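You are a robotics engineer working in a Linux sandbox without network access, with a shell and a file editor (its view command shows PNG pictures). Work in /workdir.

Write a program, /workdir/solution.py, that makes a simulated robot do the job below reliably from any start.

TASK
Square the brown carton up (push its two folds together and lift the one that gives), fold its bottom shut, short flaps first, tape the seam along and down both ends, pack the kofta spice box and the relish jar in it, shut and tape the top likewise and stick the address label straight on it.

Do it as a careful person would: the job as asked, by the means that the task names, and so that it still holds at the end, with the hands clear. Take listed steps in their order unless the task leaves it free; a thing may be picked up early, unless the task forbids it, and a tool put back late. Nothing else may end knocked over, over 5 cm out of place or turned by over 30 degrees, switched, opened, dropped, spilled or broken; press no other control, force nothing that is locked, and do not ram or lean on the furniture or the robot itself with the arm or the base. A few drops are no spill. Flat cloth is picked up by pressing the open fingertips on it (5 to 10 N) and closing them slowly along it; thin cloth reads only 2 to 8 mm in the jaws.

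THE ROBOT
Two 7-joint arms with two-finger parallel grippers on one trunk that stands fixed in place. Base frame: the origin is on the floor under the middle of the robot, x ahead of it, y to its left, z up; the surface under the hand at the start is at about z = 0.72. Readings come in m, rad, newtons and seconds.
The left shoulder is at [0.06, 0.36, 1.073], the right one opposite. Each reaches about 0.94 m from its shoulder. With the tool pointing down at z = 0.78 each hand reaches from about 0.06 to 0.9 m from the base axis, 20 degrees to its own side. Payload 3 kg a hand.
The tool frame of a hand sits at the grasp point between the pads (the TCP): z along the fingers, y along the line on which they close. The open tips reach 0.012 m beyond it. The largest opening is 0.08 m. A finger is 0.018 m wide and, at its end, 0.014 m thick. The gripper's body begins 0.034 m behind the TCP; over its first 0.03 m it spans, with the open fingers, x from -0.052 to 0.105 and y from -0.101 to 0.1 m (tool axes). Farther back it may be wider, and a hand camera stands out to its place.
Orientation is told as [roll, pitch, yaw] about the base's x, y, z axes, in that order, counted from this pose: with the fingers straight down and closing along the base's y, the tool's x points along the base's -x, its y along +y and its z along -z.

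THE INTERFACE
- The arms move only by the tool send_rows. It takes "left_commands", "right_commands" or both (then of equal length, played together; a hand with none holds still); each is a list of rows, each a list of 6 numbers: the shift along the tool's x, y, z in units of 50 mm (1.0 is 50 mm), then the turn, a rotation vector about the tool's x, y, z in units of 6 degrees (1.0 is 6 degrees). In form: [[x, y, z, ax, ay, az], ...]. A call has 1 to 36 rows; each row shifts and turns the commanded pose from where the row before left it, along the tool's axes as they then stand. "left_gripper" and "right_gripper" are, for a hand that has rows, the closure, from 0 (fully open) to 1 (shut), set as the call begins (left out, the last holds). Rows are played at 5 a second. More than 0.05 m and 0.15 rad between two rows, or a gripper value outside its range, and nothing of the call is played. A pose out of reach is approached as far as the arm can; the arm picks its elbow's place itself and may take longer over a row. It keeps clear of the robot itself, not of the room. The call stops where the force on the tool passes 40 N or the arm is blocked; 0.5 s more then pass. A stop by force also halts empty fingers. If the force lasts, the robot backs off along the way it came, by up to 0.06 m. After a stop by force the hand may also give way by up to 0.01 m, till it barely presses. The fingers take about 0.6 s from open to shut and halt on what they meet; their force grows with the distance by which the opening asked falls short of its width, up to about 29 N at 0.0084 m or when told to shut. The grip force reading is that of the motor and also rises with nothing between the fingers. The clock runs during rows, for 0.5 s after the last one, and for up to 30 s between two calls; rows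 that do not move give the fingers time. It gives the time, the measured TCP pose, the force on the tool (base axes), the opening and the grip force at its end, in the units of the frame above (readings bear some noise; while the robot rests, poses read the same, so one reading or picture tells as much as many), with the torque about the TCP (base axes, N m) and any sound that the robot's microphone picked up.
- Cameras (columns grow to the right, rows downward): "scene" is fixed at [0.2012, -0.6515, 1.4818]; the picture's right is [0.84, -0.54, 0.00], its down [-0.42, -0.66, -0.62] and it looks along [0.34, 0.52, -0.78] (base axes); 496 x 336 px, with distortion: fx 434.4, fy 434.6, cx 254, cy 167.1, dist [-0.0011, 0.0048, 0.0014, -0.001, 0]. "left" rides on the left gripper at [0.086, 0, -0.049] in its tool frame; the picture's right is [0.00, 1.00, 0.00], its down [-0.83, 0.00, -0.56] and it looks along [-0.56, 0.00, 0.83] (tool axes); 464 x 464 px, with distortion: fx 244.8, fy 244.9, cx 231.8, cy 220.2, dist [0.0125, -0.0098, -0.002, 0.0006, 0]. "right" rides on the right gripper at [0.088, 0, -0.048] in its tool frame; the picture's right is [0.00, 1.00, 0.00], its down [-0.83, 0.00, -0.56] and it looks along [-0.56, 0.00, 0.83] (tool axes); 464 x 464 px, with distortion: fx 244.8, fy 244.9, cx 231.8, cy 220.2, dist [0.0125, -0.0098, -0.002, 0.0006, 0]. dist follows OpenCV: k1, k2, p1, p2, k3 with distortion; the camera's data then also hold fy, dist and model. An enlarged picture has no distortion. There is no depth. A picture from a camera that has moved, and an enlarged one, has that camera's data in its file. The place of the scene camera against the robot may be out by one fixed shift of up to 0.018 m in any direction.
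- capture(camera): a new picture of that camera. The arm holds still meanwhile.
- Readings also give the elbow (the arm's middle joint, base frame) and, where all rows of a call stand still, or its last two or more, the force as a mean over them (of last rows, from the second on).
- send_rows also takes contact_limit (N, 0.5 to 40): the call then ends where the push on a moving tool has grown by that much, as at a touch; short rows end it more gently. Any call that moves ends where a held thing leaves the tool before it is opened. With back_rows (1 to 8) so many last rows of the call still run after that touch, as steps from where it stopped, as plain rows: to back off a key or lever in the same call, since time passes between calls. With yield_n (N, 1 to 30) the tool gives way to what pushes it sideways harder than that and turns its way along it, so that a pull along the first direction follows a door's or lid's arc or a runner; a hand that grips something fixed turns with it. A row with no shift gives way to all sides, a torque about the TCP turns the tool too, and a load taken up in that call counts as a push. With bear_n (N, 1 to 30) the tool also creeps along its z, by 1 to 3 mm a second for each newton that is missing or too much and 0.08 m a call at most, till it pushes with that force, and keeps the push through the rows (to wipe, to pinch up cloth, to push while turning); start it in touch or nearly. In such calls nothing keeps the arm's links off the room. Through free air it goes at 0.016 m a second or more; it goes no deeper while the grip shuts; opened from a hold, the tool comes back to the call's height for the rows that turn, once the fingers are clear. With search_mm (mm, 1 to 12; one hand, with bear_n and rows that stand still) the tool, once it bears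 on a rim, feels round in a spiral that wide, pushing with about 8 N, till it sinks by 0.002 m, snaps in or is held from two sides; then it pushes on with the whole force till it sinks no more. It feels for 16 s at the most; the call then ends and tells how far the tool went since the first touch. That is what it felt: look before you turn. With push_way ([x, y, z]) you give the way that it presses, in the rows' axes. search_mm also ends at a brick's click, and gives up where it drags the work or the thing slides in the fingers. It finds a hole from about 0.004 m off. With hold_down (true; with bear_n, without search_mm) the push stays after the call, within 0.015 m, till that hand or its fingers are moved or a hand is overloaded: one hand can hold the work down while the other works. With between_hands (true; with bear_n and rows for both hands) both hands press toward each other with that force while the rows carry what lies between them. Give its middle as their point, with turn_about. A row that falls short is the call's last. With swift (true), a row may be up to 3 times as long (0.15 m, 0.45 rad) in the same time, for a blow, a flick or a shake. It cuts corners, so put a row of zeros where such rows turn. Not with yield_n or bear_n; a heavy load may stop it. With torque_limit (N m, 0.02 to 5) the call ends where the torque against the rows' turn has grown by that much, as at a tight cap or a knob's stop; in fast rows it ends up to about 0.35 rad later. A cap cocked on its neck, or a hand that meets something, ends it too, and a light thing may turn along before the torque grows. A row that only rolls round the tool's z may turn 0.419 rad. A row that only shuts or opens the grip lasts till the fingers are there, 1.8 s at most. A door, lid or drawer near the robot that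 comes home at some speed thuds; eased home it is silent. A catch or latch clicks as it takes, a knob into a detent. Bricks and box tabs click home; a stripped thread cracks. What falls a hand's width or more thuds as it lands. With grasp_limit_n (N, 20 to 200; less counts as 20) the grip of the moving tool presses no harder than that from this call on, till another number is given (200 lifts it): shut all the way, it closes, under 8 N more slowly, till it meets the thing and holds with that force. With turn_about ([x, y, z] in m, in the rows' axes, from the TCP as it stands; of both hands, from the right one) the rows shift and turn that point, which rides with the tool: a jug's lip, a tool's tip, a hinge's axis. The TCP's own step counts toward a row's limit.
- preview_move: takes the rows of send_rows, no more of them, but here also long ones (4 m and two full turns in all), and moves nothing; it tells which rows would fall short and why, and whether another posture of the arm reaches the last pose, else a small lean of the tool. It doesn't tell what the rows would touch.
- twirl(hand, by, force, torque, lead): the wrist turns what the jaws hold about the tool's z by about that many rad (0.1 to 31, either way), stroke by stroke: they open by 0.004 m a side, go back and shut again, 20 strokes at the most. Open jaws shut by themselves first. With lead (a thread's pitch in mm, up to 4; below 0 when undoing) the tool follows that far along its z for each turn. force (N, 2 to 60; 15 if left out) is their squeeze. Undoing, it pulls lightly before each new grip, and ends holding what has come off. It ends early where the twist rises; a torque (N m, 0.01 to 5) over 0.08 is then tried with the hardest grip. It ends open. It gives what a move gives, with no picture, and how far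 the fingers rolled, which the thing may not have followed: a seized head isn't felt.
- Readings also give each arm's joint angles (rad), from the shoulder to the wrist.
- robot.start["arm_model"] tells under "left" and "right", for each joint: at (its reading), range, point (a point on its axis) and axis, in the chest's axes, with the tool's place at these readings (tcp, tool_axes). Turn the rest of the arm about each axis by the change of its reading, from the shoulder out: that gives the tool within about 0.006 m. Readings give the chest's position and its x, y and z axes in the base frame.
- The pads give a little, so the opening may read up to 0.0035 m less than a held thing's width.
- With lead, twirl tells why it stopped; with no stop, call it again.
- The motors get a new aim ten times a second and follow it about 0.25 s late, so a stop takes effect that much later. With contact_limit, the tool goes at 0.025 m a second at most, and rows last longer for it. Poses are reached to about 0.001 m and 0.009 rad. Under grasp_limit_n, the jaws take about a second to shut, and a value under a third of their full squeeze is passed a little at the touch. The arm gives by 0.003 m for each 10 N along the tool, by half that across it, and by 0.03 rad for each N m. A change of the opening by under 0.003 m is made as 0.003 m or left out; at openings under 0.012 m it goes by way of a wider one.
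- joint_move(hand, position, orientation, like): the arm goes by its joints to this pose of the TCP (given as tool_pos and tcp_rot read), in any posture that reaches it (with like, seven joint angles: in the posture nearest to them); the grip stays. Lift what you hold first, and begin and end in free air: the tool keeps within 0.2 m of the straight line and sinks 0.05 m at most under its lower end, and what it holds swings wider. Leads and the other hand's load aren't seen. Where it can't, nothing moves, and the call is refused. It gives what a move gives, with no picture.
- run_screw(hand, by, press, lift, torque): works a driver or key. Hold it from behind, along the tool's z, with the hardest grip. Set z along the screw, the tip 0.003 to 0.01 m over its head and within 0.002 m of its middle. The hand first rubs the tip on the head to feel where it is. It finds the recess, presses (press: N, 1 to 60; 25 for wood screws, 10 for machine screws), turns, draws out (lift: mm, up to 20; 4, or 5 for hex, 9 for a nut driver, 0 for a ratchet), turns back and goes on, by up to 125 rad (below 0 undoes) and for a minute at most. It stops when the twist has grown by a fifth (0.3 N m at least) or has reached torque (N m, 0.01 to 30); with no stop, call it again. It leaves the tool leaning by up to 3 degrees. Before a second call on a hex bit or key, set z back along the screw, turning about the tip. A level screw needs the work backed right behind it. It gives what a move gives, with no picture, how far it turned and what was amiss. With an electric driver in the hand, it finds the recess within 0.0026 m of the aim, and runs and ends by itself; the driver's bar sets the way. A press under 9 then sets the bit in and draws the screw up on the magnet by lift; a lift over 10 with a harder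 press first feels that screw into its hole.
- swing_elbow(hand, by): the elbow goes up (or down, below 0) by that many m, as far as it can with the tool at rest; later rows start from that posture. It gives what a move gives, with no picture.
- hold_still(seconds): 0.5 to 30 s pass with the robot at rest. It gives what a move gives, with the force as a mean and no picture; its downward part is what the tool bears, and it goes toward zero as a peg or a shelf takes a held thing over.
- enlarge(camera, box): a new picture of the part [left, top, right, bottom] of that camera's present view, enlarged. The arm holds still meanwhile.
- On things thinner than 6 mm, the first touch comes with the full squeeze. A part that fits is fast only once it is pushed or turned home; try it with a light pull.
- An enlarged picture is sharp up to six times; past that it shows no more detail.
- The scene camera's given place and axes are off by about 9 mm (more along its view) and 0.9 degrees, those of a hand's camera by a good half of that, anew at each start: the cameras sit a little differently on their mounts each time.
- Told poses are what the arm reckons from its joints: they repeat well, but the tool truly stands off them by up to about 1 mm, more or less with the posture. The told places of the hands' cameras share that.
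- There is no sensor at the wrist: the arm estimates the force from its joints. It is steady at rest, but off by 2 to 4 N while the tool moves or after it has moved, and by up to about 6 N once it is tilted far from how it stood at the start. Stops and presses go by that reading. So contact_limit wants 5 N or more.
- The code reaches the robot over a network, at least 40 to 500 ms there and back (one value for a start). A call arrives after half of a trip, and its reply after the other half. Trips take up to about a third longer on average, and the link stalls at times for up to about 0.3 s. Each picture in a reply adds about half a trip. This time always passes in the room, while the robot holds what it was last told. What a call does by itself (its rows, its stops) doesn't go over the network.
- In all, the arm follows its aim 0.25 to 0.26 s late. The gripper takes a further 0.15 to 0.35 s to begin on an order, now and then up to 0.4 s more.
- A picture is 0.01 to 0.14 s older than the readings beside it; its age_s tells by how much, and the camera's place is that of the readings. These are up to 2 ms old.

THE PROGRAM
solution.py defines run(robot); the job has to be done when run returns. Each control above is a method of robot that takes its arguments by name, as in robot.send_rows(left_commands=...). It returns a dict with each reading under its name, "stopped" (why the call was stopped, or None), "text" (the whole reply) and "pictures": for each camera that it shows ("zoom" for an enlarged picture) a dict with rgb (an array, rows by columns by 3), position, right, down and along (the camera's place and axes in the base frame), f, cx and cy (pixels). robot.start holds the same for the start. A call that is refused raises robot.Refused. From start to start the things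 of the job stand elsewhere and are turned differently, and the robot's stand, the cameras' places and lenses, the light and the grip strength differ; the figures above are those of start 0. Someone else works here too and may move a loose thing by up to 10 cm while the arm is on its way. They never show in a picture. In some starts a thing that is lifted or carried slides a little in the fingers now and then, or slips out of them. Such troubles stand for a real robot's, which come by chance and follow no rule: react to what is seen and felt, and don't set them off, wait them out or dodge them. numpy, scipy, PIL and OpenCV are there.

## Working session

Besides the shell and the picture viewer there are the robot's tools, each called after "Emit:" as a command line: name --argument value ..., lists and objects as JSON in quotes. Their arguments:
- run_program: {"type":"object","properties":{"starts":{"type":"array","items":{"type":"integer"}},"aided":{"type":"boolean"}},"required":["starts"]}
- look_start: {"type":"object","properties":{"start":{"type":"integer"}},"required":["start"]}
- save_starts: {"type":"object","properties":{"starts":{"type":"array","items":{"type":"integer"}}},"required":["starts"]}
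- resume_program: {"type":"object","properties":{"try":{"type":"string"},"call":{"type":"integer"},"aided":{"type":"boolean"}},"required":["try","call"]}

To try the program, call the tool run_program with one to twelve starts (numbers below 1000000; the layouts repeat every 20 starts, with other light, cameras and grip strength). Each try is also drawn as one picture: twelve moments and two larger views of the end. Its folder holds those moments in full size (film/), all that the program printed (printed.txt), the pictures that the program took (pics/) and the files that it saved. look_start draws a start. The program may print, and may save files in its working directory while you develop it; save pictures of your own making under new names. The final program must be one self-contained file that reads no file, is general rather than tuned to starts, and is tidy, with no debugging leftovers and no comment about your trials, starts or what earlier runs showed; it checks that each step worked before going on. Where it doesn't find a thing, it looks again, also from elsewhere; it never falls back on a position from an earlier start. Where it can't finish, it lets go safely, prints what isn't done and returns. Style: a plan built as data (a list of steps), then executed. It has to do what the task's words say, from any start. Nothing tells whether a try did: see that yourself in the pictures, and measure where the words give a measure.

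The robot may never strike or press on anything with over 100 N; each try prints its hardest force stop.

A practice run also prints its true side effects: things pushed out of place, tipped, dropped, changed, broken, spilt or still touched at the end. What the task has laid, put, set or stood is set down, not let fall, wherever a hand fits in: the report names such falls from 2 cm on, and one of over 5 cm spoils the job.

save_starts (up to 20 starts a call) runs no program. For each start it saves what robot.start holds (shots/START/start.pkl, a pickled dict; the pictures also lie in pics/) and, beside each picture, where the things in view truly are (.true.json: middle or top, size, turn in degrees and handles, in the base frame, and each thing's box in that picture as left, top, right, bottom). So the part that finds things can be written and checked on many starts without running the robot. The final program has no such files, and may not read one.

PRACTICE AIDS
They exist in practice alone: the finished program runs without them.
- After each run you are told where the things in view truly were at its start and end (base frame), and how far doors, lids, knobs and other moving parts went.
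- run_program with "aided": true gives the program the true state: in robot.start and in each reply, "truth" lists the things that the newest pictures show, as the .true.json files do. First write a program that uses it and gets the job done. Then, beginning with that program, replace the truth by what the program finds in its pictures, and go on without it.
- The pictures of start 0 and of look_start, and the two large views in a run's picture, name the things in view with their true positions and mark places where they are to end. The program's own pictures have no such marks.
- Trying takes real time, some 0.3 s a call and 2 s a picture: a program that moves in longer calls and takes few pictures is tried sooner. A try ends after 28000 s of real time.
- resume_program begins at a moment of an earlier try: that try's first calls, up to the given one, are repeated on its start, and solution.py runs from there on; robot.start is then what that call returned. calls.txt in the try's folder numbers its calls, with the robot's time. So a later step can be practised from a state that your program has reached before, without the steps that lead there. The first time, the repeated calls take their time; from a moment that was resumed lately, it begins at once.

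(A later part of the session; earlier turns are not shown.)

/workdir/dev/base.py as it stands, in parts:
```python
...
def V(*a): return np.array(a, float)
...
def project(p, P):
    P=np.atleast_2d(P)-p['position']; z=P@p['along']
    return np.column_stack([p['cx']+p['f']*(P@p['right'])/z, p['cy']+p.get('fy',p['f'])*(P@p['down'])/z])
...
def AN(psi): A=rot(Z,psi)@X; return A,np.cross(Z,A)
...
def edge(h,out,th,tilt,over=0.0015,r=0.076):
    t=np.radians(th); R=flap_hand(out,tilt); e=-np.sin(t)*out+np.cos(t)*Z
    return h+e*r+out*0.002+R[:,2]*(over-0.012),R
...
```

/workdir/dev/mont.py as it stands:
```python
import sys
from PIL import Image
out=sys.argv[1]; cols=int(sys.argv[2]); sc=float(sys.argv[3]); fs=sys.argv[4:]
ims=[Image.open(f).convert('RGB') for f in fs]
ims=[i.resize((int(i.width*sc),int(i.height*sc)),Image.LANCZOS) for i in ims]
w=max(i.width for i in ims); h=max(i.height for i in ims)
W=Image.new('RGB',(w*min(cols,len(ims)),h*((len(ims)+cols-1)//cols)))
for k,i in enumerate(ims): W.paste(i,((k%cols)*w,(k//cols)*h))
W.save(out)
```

```bash
cd /workdir/dev
for f in e23 e25 e29 e30; do echo "#### $f"; cat $f.py; done; grep -v "^truly" ../runs/042_start21/printed.txt | cut -c1-170 | head -20; grep -v "^truly" ../runs/043_start21/printed.txt | cut -c1-170| head -20
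```

```text
#### e23
def run(robot):
    b=Bot(robot); b.shot('scene')
    C,A,N=cgeo(b)
    L=b.cmd['left']; Rr=b.cmd['right']
    go2(b,[up(L,0.04,-A*0.05),(V(0.58,0.0,1.05),down(-90))],[up(Rr,0.04,A*0.05),(V(0.5,-0.45,1.05),down(90))],gl=0.6)
    p=V(*b.truth['brown carton back bottom flap']['centre']); p[2]=0.96; R=down(b.truth['brown carton']['yaw'])
    b.go('left',(p+Z*0.06,R)); b.go('left',(p,R),step=0.02); b.go('left',(p,R),grip=1,pad=4)
    q=V(0.575,-0.15+0.0768,0.96)
    b.go('left',[(p+Z*0.015,R),(q+Z*0.015,down())],step=0.015,turn=5); b.go('left',(q,down()),step=0.006,pad=1)
    b.go('left',(q,down()),grip=0.6,pad=3); b.go('left',[(q+Z*0.07,down()),(q+V(0,0.05,0.08),flap_hand(Y,10))],grip=None); b.shot('left'); b.shot('scene'); print('set',ang(b))
    C,A,N=cgeo(b); print(C)
    hb=C+N*0.0768; hf=C-N*0.0768
    l,r=inward(hb,N,0,0.06,25,0.01),inward(hf,-N,0,0.06,25,0.01)
    go2(b,[up(l,0.06),l],[up(r,0.06),r],gl=1,gr=1); b.shot('left','b0'); b.shot('right')
    last=0
    rr=lambda t: np.interp(t,[0,50,90],[0.06,0.05,0.04])
    for th in (2,6,10,15,20,30,50,70,90,20):
        ts=np.linspace(last,th,3)[1:]; last=th
        go2(b,[inward(hb,N,t,rr(t),25) for t in ts],[inward(hf,-N,t,rr(t),25) for t in ts],step=0.01,pad=3); print(th,ang(b))
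    b.shot('scene','b2'); b.shot('left','b3')
#### e25
def run(robot):
    b=Bot(robot); b.shot('scene'); b.shot('left'); b.shot('right')
    C,A,N=cgeo(b); print(C,b.truth['brown carton front bottom flap']['pivot'])
    def hold(l,z,t): R=flap_hand(N,t); return C+N*l+Z*z-R@V(0,0,0.012),R
    hb=C+N*0.0768; hf=C-N*0.0768
    r=edge(hf,-N,0,25,-0.008)
    b.go('right',[up(b.cmd['right'],0.03),r],step=0.01,pad=1)
    last=0
    for th in (0,6,12,20,30,40,50,60):
        ts=np.linspace(last,th,3)[1:]; last=th
        o=b.go('right',[edge(hf,-N,t,np.interp(t,[0,60],[25,35])) for t in ts],step=0.005,pad=2); print(th,an(b))
        if o['stopped']: return
    rr=lambda t: np.interp(t,[0,20,50,90],[0.068,0.06,0.05,0.042])
    b.shot('left','b1'); b.shot('right','b2')
    b.go('right',[inward(hf,-N,t,r,38) for t,r in((65,0.062),(75,0.05),(85,0.045),(92,0.042))],step=0.006,pad=2); print('shut',an(b))
    b.go('left',[hold(0.03,0.03,12),hold(0.03,0.11,12)],step=0.02,pad=1); print('up',an(b))
    l=inward(hb,N,0,0.068,40,0.012)
    b.go('left',[up(l,0.05),l],grip=1); last=0
    for th in (10,20,35,50,70,88):
        ts=np.linspace(last,th,3)[1:]; last=th
        o=b.go('left',[inward(hb,N,t,rr(t),40) for t in ts],step=0.007,pad=2); print(th,an(b))
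        if o['stopped']: return
    go2(b,up(b.cmd['left'],0.06,N*0.02),up(b.cmd['right'],0.06,-N*0.02),step=0.015,pad=2); b.shot('left','b3');print('free',an(b))
#### e29
def run(robot):
    b=Bot(robot); b.shot('scene'); b.shot("left"); b.shot('right')
    b.gun=(V(-0.1715,-0.033,-0.002),np.diag([-1.,1,-1]))
    C,A,N=cgeo(b); print(C,an(b))
    p,R=b.cmd['left']
    v=cam_pose(C+V(0.03,0.24,0.07),C+V(0.03,0,0),X)
    b.go('left',[(p+Z*0.1,R),(p+Z*0.12+Y*0.2,R)])
    b.go('left',v,grip=0)
    G=lambda a,z,phi: gun_pose(b,C+A*a+Z*z,gunR(-A,phi))
    b.go('right',[G(0.15,0.08,95),G(0.1,0.08,50)],pad=1); b.shot('left','d0'); g3(b)
    for z in (0.04,0.02,0.012,0.008):
        b.go('right',G(0.1,z,50),step=0.006,pad=2); g3(b,z)
    b.shot('left','d1')
    for a in (0.09,0.07,0.05,0.02):
        b.go('right',G(a,0.008,50),step=0.005,pad=2); g3(b,a)
    b.shot('left','d2')
    for a,z in ((0.01,0.015),(0.0,0.025),(-0.02,0.04)):
        b.go('right',G(a,z,50),step=0.005,pad=2); g3(b,a)
    b.shot('left','d3')
    for a,z in ((-0.03,0.02),(-0.03,0.009)):
        b.go('right',G(a,z,50),step=0.005,pad=2); g3(b,a)
    b.shot('left','d4')
    for phi in (60,70,80,90,100,110):
        b.go('right',G(-0.03,0.009,phi),step=0.01,turn=3,pad=2); g3(b,phi)
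        if 'snap' in b.last['text']: break
    b.shot('left','d5')
    b.go('right',G(-0.03,0.06,phi),step=0.01,turn=3,pad=2); g3(b,phi); b.shot('left','d6')
#### e30
def run(robot):
    b=Bot(robot); b.shot('scene'); b.shot("left"); b.shot('right')
    b.gun=(V(-0.1715,-0.033,-0.002),np.diag([-1.,1,-1]))
    C,A,N=cgeo(b); print(C,an(b))
    G=lambda a,z,phi: gun_pose(b,C+A*a+Z*z,gunR(-A,phi))
    b.go('right',G(-0.03,0.06,70),turn=5)
    for z in (0.07,0.08,0.09,0.1,0.12,0.14,0.17):
        b.go('right',G(-0.03,z,70),step=0.01,turn=3,pad=1); g3(b,z)
        if 'snap' in b.last['text']: break
    b.shot('left','d0')
    b.go('right',[G(0.02,0.04,50),G(0.02,0.018,50)],step=0.02); b.go('right',G(0.02,0.009,50),step=0.004,pad=1); g3(b)
    b.go('right',G(-0.09,0.009,45),step=0.008,pad=1); g3(b); b.shot('left','d1')
    P=C+A*0.04
    b.go('left',[(P+Z*0.12+N*0.2,down(-120)),(P+Z*0.08,down(-180)),(P+Z*0.02,down(-180))],grip=0)
    b.go('left',(P+Z*0.008,down(-180)),step=0.004,pad=2); print(an(b))
    b.go('right',G(-0.108,0.009,35),step=0.005,turn=3,pad=1); g3(b)
    r=0.0123-0.004
    for t in (30,60,90):
        t=np.radians(t); b.go('right',G(-0.1115-r*np.sin(t),0.0005+r*np.cos(t),30),step=0.003,turn=3,pad=1); g3(b,round(np.degrees(t)))
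    for z in (-0.01,-0.025,-0.04,-0.06,-0.08):
        b.go('right',G(-0.1135-0.0095,z,30),step=0.005,pad=1); g3(b,z)
    for phi in (40,50,60,70):
        b.go('right',G(-0.1135-0.0095,-0.08,phi),turn=3,pad=1); g3(b,phi)
        if 'snap' in b.last['text']: break
    b.go('right',[G(-0.15,-0.07,phi),G(-0.15,0.05,phi)],step=0.02,pad=1); g3(b,'off')
    b.go('right',up(G(-0.05,0.1,phi),0,-N*0.25))
    b.go('left',[(P+Z*0.1,down(-180)),(P+Z*0.1-A*0.15+N*0.1,down(-60))])
    b.go('left',cam_pose(C+V(-0.25,0.05,0.1),C+V(-0.1,0,-0.03),Y)); b.shot('left','d2')
[ 0.5764 -0.1493  0.897 ] [0.573, -0.226, 0.897]
0 573 -226 846 y0 t90 w87 b 97 96 1 -0 t 0 -0 1 -0 FL -2 -0 2 FR -0 0 5
6 573 -226 846 y0 t90 w87 b 97 96 6 -0 t 0 -0 1 0 FL -3 0 2 FR 1 -2 2
12 574 -225 846 y0 t90 w88 b 97 96 11 -0 t 0 -0 0 1 FL -2 1 2 FR -4 -5 4
20 574 -225 846 y0 t90 w88 b 97 96 19 -0 t 0 -0 0 1 FL -2 2 2 FR -1 -4 6
30 574 -225 846 y0 t90 w88 b 97 96 29 -0 t 0 -0 0 1 FL -2 2 2 FR 0 -4 8
40 574 -226 846 y0 t90 w88 b 97 96 40 -0 t 0 -0 0 0 FL -2 1 2 FR 1 -4 5
50 574 -226 846 y0 t90 w88 b 97 96 51 -0 t 0 -0 1 0 FL -1 -0 2 FR 0 0 7
60 574 -226 846 y0 t90 w88 b 97 96 61 -0 t 0 -0 1 0 FL -1 -0 2 FR -0 -1 4
shut 574 -229 846 y0 t90 w88 b 97 95 90 -0 t 0 -0 3 -1 FL -0 -3 2 FR -2 4 6
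up 574 -229 846 y0 t90 w88 b 90 90 90 -0 t 0 -0 3 -1 FL -1 1 -3 FR -4 3 6
10 574 -231 846 y0 t90 w88 b 90 90 90 5 t 0 -0 4 -1 FL -3 4 -2 FR -5 1 4
20 574 -232 846 y0 t89 w88 b 90 90 90 12 t 0 -0 4 -1 FL -4 7 -1 FR -4 -1 5
35 574 -242 845 y0 t88 w87 b 90 90 90 13 t 0 -0 10 -1 FL -3 9 -0 FR -2 -2 6
50 574 -256 842 y0 t86 w87 b 90 90 90 11 t 0 -0 16 -1 FL -2 10 0 FR -1 -3 5
70 574 -284 846 y0 t90 w87 b 89 87 65 1 t -0 -0 4 -0 FL -2 3 -3 FR -4 1 0
88 574 -283 846 y0 t90 w87 b 89 87 65 1 t -0 -0 4 -0 FL -1 3 -3 FR -3 2 1
free 574 -282 846 y0 t90 w88 b 89 85 52 1 t -0 -0 4 -0 FL -3 1 -4 FR -0 1 -2
[ 0.5773 -0.1533  0.897 ] 574 -230 846 y0 t90 w88 b 90 90 90 -0 t 0 -0 3 -1 FL -1 1 -3 FR -4 3 6
0 574 -230 846 y0 t90 w88 b 90 90 90 0 t 0 -0 3 -1 FL -3 1 2 FR -4 3 6
12 574 -230 846 y0 t90 w87 b 90 90 90 10 t 0 -0 4 -1 FL -2 5 4 FR -4 1 5
30 574 -231 846 y0 t90 w87 b 90 90 90 28 t 0 -0 4 -1 FL -2 4 4 FR -4 0 5
50 574 -230 846 y0 t90 w87 b 90 90 90 50 t 0 -0 4 -0 FL -4 2 3 FR -3 2 5
60 574 -230 846 y0 t90 w87 b 90 90 90 60 t 0 -0 3 -0 FL -1 4 1 FR -3 3 5
shut 574 -227 846 y0 t90 w87 b 90 90 90 88 t 0 -0 1 2 FL -2 -1 4 FR -3 6 5
free 575 -230 846 y0 t90 w88 b 89 88 52 44 t 0 -0 1 1 FL -2 1 -3 FR -0 1 -2
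0.05 575 -230 846 y0 t90 w88 b 89 89 52 46 t 0 -0 1 1 FL -0 -0 0 FR -1 0 -2
0.035 575 -230 846 y0 t90 w88 b 89 89 57 58 t 0 -0 1 1 FL -0 -1 4 FR 0 1 -1
0.025 575 -230 846 y0 t90 w88 b 89 89 66 68 t 0 -0 1 1 FL -1 -2 6 FR 0 1 -1
0.018 575 -230 846 y0 t90 w88 b 89 89 74 75 t 0 -0 1 1 FL -2 -0 10 FR 0 1 -1
0.014 575 -230 846 y0 t90 w88 b 89 89 78 80 t 0 -0 1 1 FL -3 -1 10 FR -0 1 -1
0.012 575 -230 846 y0 t90 w88 b 90 90 81 82 t 0 -0 1 1 FL -3 -0 10 FR 0 1 -1
gripped 0.0221 22.7
GUN (array([-0.188 , -0.0328, -0.0065]), array([[-1.    ,  0.0005,  0.005 ],
       [ 0.0005,  1.    ,  0.002 ],
       [-0.005 ,  0.002 , -1.    ]]))
[-0.363, -0.056, -0.218, 2.349, -0.023, 0.855, -0.74]
```

```bash
cd /workdir; python3 dev/mont.py /tmp/m.png 5 0.7 $(for i in $(seq 0 19); do echo shots/$i/pics/000_scene.png; done); cd dev; python3 -c "
import pickle,numpy as np
for k in range(10):
    a=pickle.load(open(f'../runs/052_start{k}/S0.pkl','rb'))[1]; b=pickle.load(open(f'../runs/052_start{k}/L3.pkl','rb'))[1]
    print(k,[(n,a[n]['centre'],b[n]['centre']) for n in a if n in b and 'centre' in a[n] and a[n]['centre']!=b[n]['centre']])
"
```

```text
0 []
1 []
2 []
3 []
4 []
5 []
6 []
7 []
8 []
9 []
```

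View /tmp/m.png

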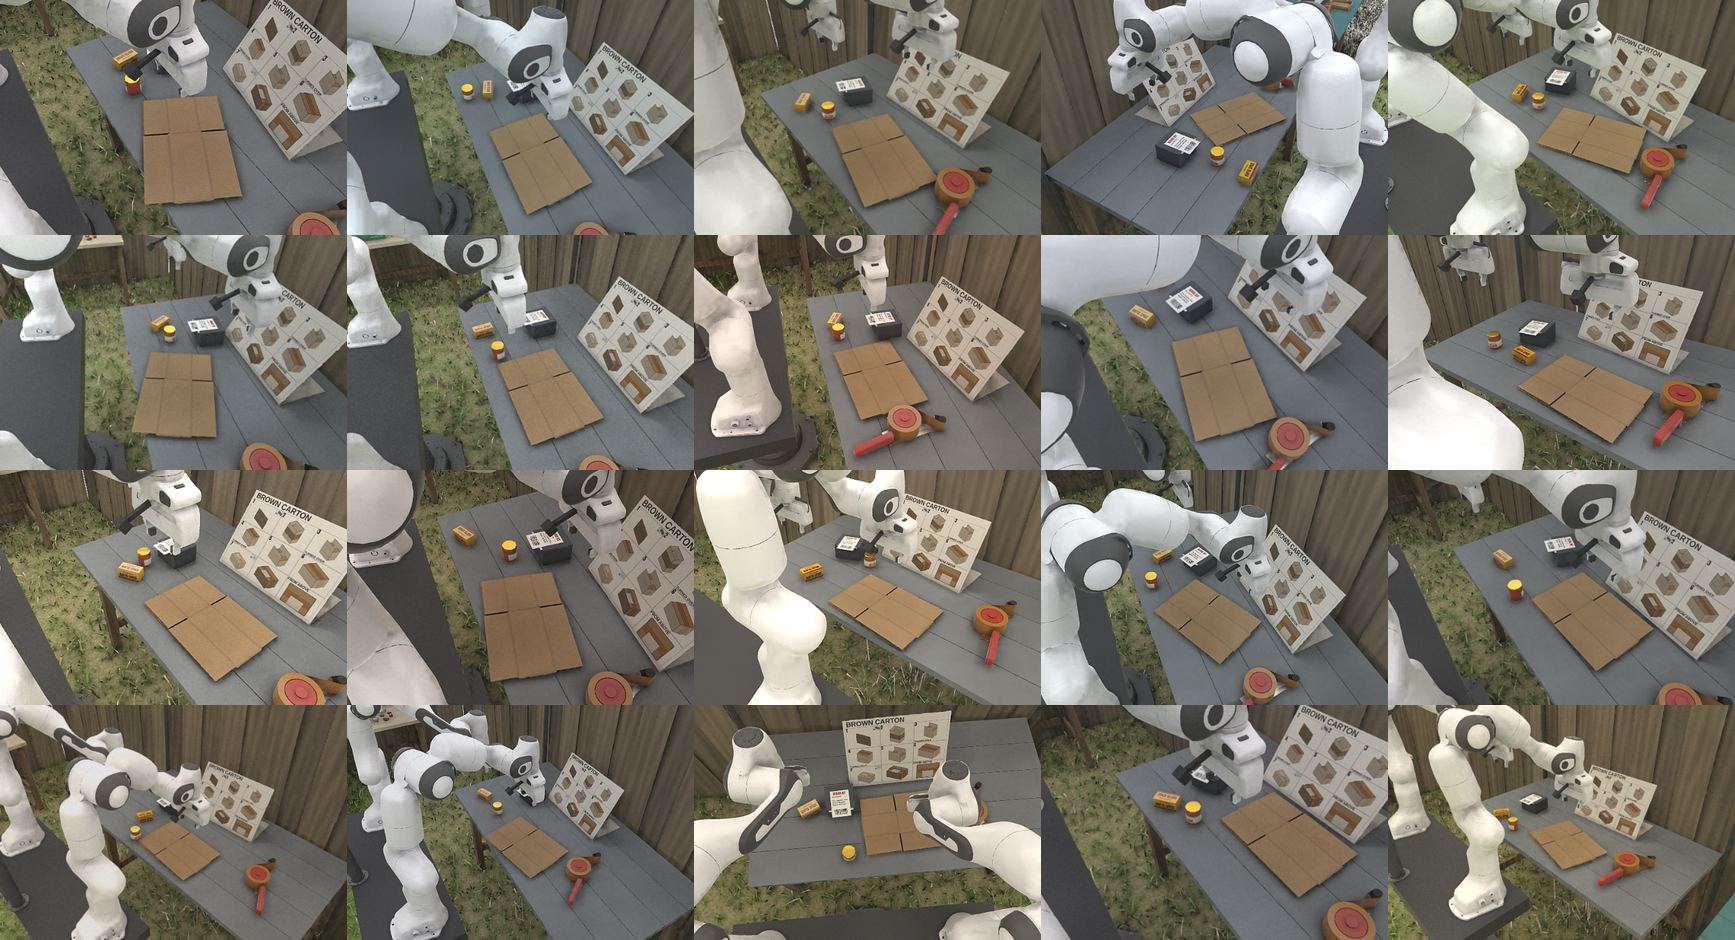

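```bash
cd /workdir; cut -c1-150 runs/050_start21/printed.txt; cut -c1-150 runs/051_start21/printed.txt; cut -c1-190 runs/039_start21/printed.txt; ls runs | grep start41
```

```text
[ 0.5784 -0.1523  0.897 ] 575 -229 846 y0 t90 w87 b 90 90 90 90 t 0 -0 ? 2 FL -2 2 -4 FR 0 0 3
 ro 491 -152 906 | c 575 -229 846 | flaps 90 90 | F -2 2 -2 T [ 0.3 -0.4 -0.5] w 0.0227 ['heard: rip, rip, rip']
 gun in tool [-30.2  18.9  -3.8] [63.5 -2.7 -4. ] pivot 0.1 0.0 90 0.0227
575 -229 846 y0 t90 w87 b 90 90 90 90 t 0 -0 0 2 FL -1 1 -1 FR -1 2 -1
575 -230 846 y0 t90 w87 b 90 90 90 90 t 0 -0 1 1 FL -4 3 10 FR -1 1 -1
 ro 463 -152 908 | c 575 -230 846 | flaps 90 90 | F -1 2 0 T [ 0.2 -0.6 -0.4] w 0.0221 ['heard: rip']
round ro 441 -152 888 | c 575 -230 846 | flaps 90 90 | F -4 2 -5 T [ 0.3 -0.2 -0.6] w 0.0221 []
 gun in tool [-30.4  17.2  -3.6] [62.4  0.4 -2.7] pivot -0.5 0.0 90 0.0221
-0.13 ro 444 -152 887 | c 575 -230 846 | flaps 90 90 | F -4 2 -5 T [ 0.2 -0.1 -0.6] w 0.0221 []
-0.1285 ro 445 -152 888 | c 575 -230 846 | flaps 90 90 | F -4 2 -6 T [ 0.2 -0.2 -0.6] w 0.0221 []
-0.127 ro 447 -152 887 | c 575 -230 846 | flaps 90 90 | F -5 1 -6 T [ 0.1 -0.2 -0.8] w 0.0221 []
-0.1255 ro 448 -152 888 | c 575 -230 846 | flaps 90 90 | F -4 1 -7 T [ 0.3 -0.3 -0.6] w 0.0221 []
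-0.124 ro 450 -152 888 | c 575 -230 846 | flaps 90 90 | F -2 1 -4 T [ 0.2 -0.3 -0.5] w 0.0221 []
-0.1225 ro 451 -152 887 | c 575 -230 846 | flaps 90 90 | F -4 2 -5 T [ 0.4 -0.1 -0.5] w 0.0221 []
-0.121 ro 451 -152 887 | c 575 -230 846 | flaps 90 90 | F -6 -0 -4 T [ 0.5  0.1 -0.5] w 0.0221 ['heard: rip']
-0.02 ro 452 -152 877 | c 575 -230 846 | flaps 90 90 | F -7 1 -3 T [ 0.2  0.1 -0.6] w 0.0221 ['heard: rip']
-0.03 ro 452 -152 867 | c 575 -230 846 | flaps 90 90 | F -7 2 -1 T [-0.   0.2 -0.7] w 0.0221 []
-0.045 ro 452 -152 852 | c 575 -230 846 | flaps 90 90 | F -7 0 -3 T [ 0.2  0.4 -0.6] w 0.0221 ['heard: rip']
-0.06 ro 452 -152 837 | c 575 -230 846 | flaps 90 90 | F -6 3 -3 T [-0.1  0.4 -0.5] w 0.0221 []
-0.08 ro 452 -152 817 | c 575 -230 846 | flaps 90 90 | F -5 0 -3 T [ 0.1  0.3 -0.4] w 0.0221 []
40 ro 452 -152 819 | c 575 -230 846 | flaps 90 90 | F -4 1 -6 T [ 0.4 -0.  -0.7] w 0.0221 []
48 ro 449 -151 818 | c 579 -230 846 | flaps 90 90 | F -13 2 -2 T [ 0.4  0.3 -0.8] w 0.0221 []
54 ro 449 -151 819 | c 588 -230 846 | flaps 90 90 | F -11 0 0 T [ 0.2  0.2 -0.4] w 0.0221 []
60 ro 448 -150 819 | c 600 -232 846 | flaps 90 90 | F -16 -1 4 T [ 0.3  0.2 -0.6] w 0.0221 []
 gun in tool [-30.4  16.7  -3.8] [63.2  1.6 -2. ] pivot -1.1 -1.0 89 0.0221
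off ro 429 -152 937 | c 600 -232 846 | flaps 90 90 | F -6 0 -9 T [ 0.3  0.5 -0.6] w 0.0243 ['heard: snap']
 ro 527 -452 995 | c 599 -231 846 | flaps 90 90 | F -3 1 -4 T [ 0.1  0.  -0.5] w 0.0218 []
[ 0.5784 -0.1533  0.897 ] 575 -230 846 y0 t90 w87 b 90 90 90 90 t 0 ? ? ? FL -4 -0 14 FR -2 -0 -3
 ro 711 -152 846 | c 575 -230 846 | flaps 90 90 | F -1 2 -4 T [ 0.5 -0.2 -0.3] w 0.0221 []
0.0 ro 704 -152 847 | c 575 -230 846 | flaps 90 90 | F 2 0 -4 T [ 0.5 -0.5 -0.2] w 0.0221 []
-0.0015 ro 704 -152 846 | c 575 -230 846 | flaps 90 90 | F 2 1 -4 T [ 0.4 -0.6 -0.2] w 0.0221 []
-0.003 ro 704 -152 846 | c 575 -230 846 | flaps 90 90 | F 3 1 -4 T [ 0.4 -0.9 -0.3] w 0.0221 []
-0.0045 ro 703 -152 846 | c 575 -230 846 | flaps 90 90 | F 3 1 -3 T [ 0.4 -1.  -0.2] w 0.0221 []
-0.006 ro 702 -152 846 | c 575 -230 846 | flaps 90 90 | F 5 -1 -3 T [ 0.3 -0.9 -0. ] w 0.0221 []
-0.0075 ro 700 -152 846 | c 575 -230 846 | flaps 90 90 | F 4 1 -4 T [ 0.3 -1.1 -0.1] w 0.0224 []
-0.009 ro 698 -152 846 | c 575 -230 846 | flaps 90 90 | F 4 0 -4 T [ 0.2 -1.  -0.2] w 0.0224 []
-0.0105 ro 697 -152 847 | c 575 -230 846 | flaps 90 90 | F 4 0 -4 T [ 0.3 -1.  -0.2] w 0.0227 []
-0.012 ro 695 -152 847 | c 575 -230 846 | flaps 90 90 | F 4 1 -5 T [ 0.3 -0.9 -0.3] w 0.0227 []
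-0.0135 ro 694 -152 847 | c 575 -230 846 | flaps 90 90 | F 4 1 -4 T [ 0.2 -1.  -0.3] w 0.023 []
-0.04 ro 690 -152 857 | c 575 -230 846 | flaps 90 90 | F 4 -0 -5 T [ 0.4 -0.9 -0.6] w 0.0234 ['heard: rip']
-0.03 ro 689 -152 866 | c 575 -230 846 | flaps 90 90 | F 2 0 -7 T [ 0.4 -0.9 -0.7] w 0.0234 ['heard: rip']
-0.02 ro 690 -152 877 | c 575 -230 846 | flaps 90 90 | F 2 1 -6 T [ 0.4 -0.8 -0.7] w 0.0234 []
-0.008 ro 689 -152 888 | c 575 -230 846 | flaps 90 90 | F 2 1 -6 T [ 0.4 -0.8 -0.6] w 0.0234 []
round ro 681 -152 918 | c 575 -230 846 | flaps 90 90 | F 0 0 -4 T [ 0.3 -0.3 -0.1] w 0.0221 []
0.016 ro 682 -152 914 | c 575 -230 846 | flaps 90 90 | F -3 2 1 T [ 0.2 -0.1 -0.5] w 0.0221 ['heard: rip']
left away ro 682 -153 914 | c 575 -229 846 | flaps 90 90 | F -2 -0 -0 T [ 0.2 -0.3 -0.5] w 0.0221 []
 ro 671 -152 910 | c 575 -230 846 | flaps 90 90 | F 1 1 5 T [ 0.3 -0.9 -0.2] w 0.0224 []
 ro 581 -152 910 | c 575 -230 846 | flaps 90 90 | F -0 2 3 T [ 0.2 -0.7 -0.4] w 0.0224 ['heard: rip, rip']
90 ro 577 -152 910 | c 575 -230 846 | flaps 90 90 | F -4 2 -0 T [ 0.  -0.  -0.4] w 0.0221 ['heard: rip, rip']
110 ro 577 -153 911 | c 575 -230 846 | flaps 90 90 | F -1 1 -2 T [ 0.1 -0.  -0.3] w 0.0221 []
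120 ro 577 -152 912 | c 575 -230 846 | flaps 90 90 | F -1 -1 0 T [ 0.1  0.  -0.2] w 0.0221 ['heard: rip']
130 ro 577 -152 912 | c 575 -230 846 | flaps 90 90 | F -4 -0 3 T [-0.  -0.1 -0.5] w 0.0221 []
136 ro 580 -150 921 | c 575 -228 846 | flaps 90 90 | F 2 0 23 T [ 0.2  0.2 -0.5] w 0.0221 []
142 ro 579 -151 915 | c 554 -225 846 | flaps 90 90 | F 4 1 10 T [ 0.1  0.1 -0.2] w 0.0243 []
148 ro 578 -151 913 | c 537 -225 846 | flaps 90 90 | F -3 1 1 T [ 0.2  0.3 -0.5] w 0.0246 []
lift ro 579 -152 957 | c 537 -225 846 | flaps 90 90 | F -2 -1 -6 T [ 0.5 -0.6 -0.4] w 0.0237 ['heard: snap']
 ro 576 -452 997 | c 537 -225 846 | flaps 90 90 | F -1 3 -4 T [ 0.2 -0.2 -0.4] w 0.0237 []
set c=[0.472, -0.123, 0.846] y-90.0 t90 w74.8 bot [0.0, -0.0, 0.1, -0.0] top [0.0, -0.0, 1.0, 0.0] FL[-1.4  0.7 -0.9] FR[-1.4 -1.2 -1.4]
[ 0.5462 -0.1427  0.897 ]
in c=[0.472, -0.123, 0.846] y-90.0 t90 w74.8 bot [0.0, -0.0, 0.1, -0.0] top [0.0, -0.0, 1.0, 0.0] FL[-2.2  2.5 -3. ] FR[-0.9  1.8 -1. ]
2 c=[0.47, -0.13, 0.846] y-90.0 t90 w79.9 bot [3.8, 4.0, 0.1, -0.0] top [0.0, -0.0, 0.9, 0.2] FL[-1.9  4.6 -3.7] FR[-1.9 -1.5 -1. ]
10 c=[0.469, -0.141, 0.846] y-89.0 t90 w87.8 bot [9.6, 9.0, 0.1, -0.0] top [0.0, -0.0, 1.0, 0.2] FL[-0.9  6.3 -1.6] FR[-2.4 -2.1  0. ]
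20 c=[0.469, -0.141, 0.846] y-89.0 t90 w87.8 bot [19.2, 17.7, 0.1, -0.0] top [0.0, -0.0, 1.0, 0.2] FL[-1.4  7.1 -1.3] FR[-2.7 -4.5  0.7]
40 c=[0.468, -0.142, 0.846] y-89.0 t90 w88.9 bot [38.5, 36.3, 0.1, -0.0] top [0.0, -0.0, 1.0, 0.2] FL[-2.9 10.5 -1.6] FR[-1.9 -8.4  0.8]
60 c=[0.468, -0.142, 0.846] y-89.0 t90 w89.1 bot [53.0, 56.7, 0.1, -0.0] top [0.0, -0.0, 0.9, 0.3] FL[-2.3  8.2  7.3] FR[-1.7 -1.   6.2]
90 c=[0.468, -0.143, 0.846] y-89.0 t90 w89.1 bot [83.6, 87.1, 0.2, -0.0] top [0.0, -0.0, 0.8, 0.4] FL[-0.3  5.3  3.1] FR[-2.3  1.9  7.9]
105 c=[0.469, -0.143, 0.846] y-89.0 t90 w89.1 bot [97.6, 100.9, 0.2, -0.0] top [0.0, -0.0, 0.6, 0.5] FL[-1.9  5.1  5.8] FR[-1.3  1.9  8. ]
120 c=[0.469, -0.143, 0.846] y-89.0 t90 w89.1 bot [113.3, 116.6, 0.2, -0.0] top [0.0, -0.0, 0.6, 0.5] FL[-1.9  3.1  4.6] FR[-1.5  2.3  5.8]
40 c=[0.458, -0.142, 0.846] y-88.0 t90 w87.4 bot [59.6, 61.5, -1.2, -0.0] top [0.0, -0.0, 0.8, -0.2] FL[-3.9  2.4 -3.6] FR[-1.2  1.  -2.6]
026_start41
```

```bash
cd /workdir/dev
cat > v1.py <<'EOF'
from base import *
def smp(p,P):
    u,v=project(p,P)[0]
    if not(3<u<460 and 3<v<290): return None
    return p['rgb'][int(v)-1:int(v)+2,int(u)-1:int(u)+2].reshape(-1,3).mean(0)
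for k in range(10):
    for n in ('L0','R0'):
        p,T=pickle.load(open(f'../runs/052_start{k}/{n}.pkl','rb')); T=pickle.load(open(f'../runs/052_start{k}/L3.pkl','rb'))[1]
        g=T['brown carton']; A,N=AN(g['yaw']); c=V(*g['centre'])
        pts={'tab':c+N*0.15 if n=='R0' else V(*T['label feeder']['centre'])*V(1,1,0)+V(0,0.12,0.72),'cart':c+A*(-0.05 if n=='L0' else 0.15)}
        if n=='L0':
            pts['lid']=V(*T['relish jar']['centre'])+Z*0.032; b=T['kofta spice box']; a,m=AN(b['yaw']); pts['box']=V(*b['centre'])+Z*0.02+a*0.036
            pts['feed']=V(*T['label feeder']['centre'])+Z*0.037+AN(T['label feeder']['yaw'])[0]*0.05
        else:
            b=T['red tape gun']; a,m=AN(b['yaw']); o=V(*b['centre']); pts['roll']=o+a*0.036+m*0.052+Z*0.025; pts['hub']=o+a*0.036+m*0.034+Z*0.025; pts['hand']=o-a*0.08-m*0.017+Z*0.015
        s=f'{k}{n}'
        for q,P in pts.items():
            c_=smp(p,P); s+=f' {q} '+('-' if c_ is None else ','.join(f'{x:.0f}' for x in c_))
        print(s)
print({k:v for k,v in p.items() if k!='rgb'}); print(T['red tape gun'])
EOF
python3 v1.py; cd ..; python3 dev/mont.py /tmp/m.png 5 0.75 runs/052_start{0,2,4,7,8}/L0.png runs/052_start{0,2,4,7,8}/R0.png
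```

```text
0L0 tab 119,126,129 cart 162,137,106 lid 211,176,65 box 224,183,89 feed 90,94,101
0R0 tab 107,105,102 cart 140,110,78 roll 127,71,51 hub 156,75,68 hand 163,82,75
1L0 tab 117,121,124 cart 157,132,100 lid 233,196,74 box 155,123,69 feed -
1R0 tab 101,111,118 cart 135,119,96 roll 147,116,84 hub 147,77,76 hand 154,82,82
2L0 tab 119,124,123 cart 150,126,94 lid 190,157,56 box 156,116,34 feed 81,85,88
2R0 tab 98,99,96 cart 131,106,76 roll 137,96,68 hub 144,73,66 hand 151,73,66
3L0 tab 121,129,138 cart 162,139,111 lid 217,186,72 box 236,202,130 feed 89,97,107
3R0 tab 98,100,105 cart 135,112,88 roll 126,93,68 hub 123,70,57 hand 122,62,62
4L0 tab 116,120,117 cart 154,128,92 lid 213,177,59 box 144,109,43 feed -
4R0 tab 111,115,110 cart 142,117,84 roll 148,107,67 hub 150,72,64 hand 149,71,64
5L0 tab 115,125,130 cart 156,137,107 lid 254,230,89 box 226,201,145 feed -
5R0 tab 90,99,103 cart 116,102,78 roll 142,116,88 hub 138,78,76 hand 131,70,68
6L0 tab - cart 142,117,86 lid 209,171,60 box 115,102,72 feed -
6R0 tab - cart 153,121,90 roll 179,133,100 hub 176,93,89 hand 172,80,75
7L0 tab 106,112,115 cart 147,123,93 lid 182,149,53 box 138,101,31 feed 75,78,83
7R0 tab 113,112,113 cart 157,125,95 roll 169,120,78 hub 171,82,78 hand 176,82,77
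8L0 tab 95,107,116 cart 146,132,107 lid 217,235,157 box 116,92,43 feed 77,87,98
8R0 tab 121,129,137 cart 153,132,104 roll 178,140,104 hub 176,95,94 hand 182,94,95
9L0 tab - cart 168,141,104 lid 255,254,147 box 225,199,143 feed -
9R0 tab - cart 176,139,103 roll 173,106,79 hub 188,94,87 hand 199,102,95
{'position': array([ 0.4215, -0.4193,  1.1992]), 'right': array([0.0035, 1.    , 0.0009]), 'down': array([ 0.9643, -0.0035,  0.2649]), 'along': array([ 0.2649, -0.0001, -0.9643]), 'f': 244.8, 'cx': 231.8, 'cy': 220.2, 'fy': 244.9, 'dist': array([ 0.0125, -0.0098, -0.002 ,  0.0006,  0.    ]), 'model': 'radial', 'age_s': 0.032}
{'name': 'red tape gun', 'centre': [0.617, -0.566, 0.749], 'size': [0.307, 0.125, 0.058], 'yaw': -12.0, 'tilt': 0, 'foot_top_z': [0.72, 0.778], 'handles': [[0.521, -0.563, 0.749]]}
```

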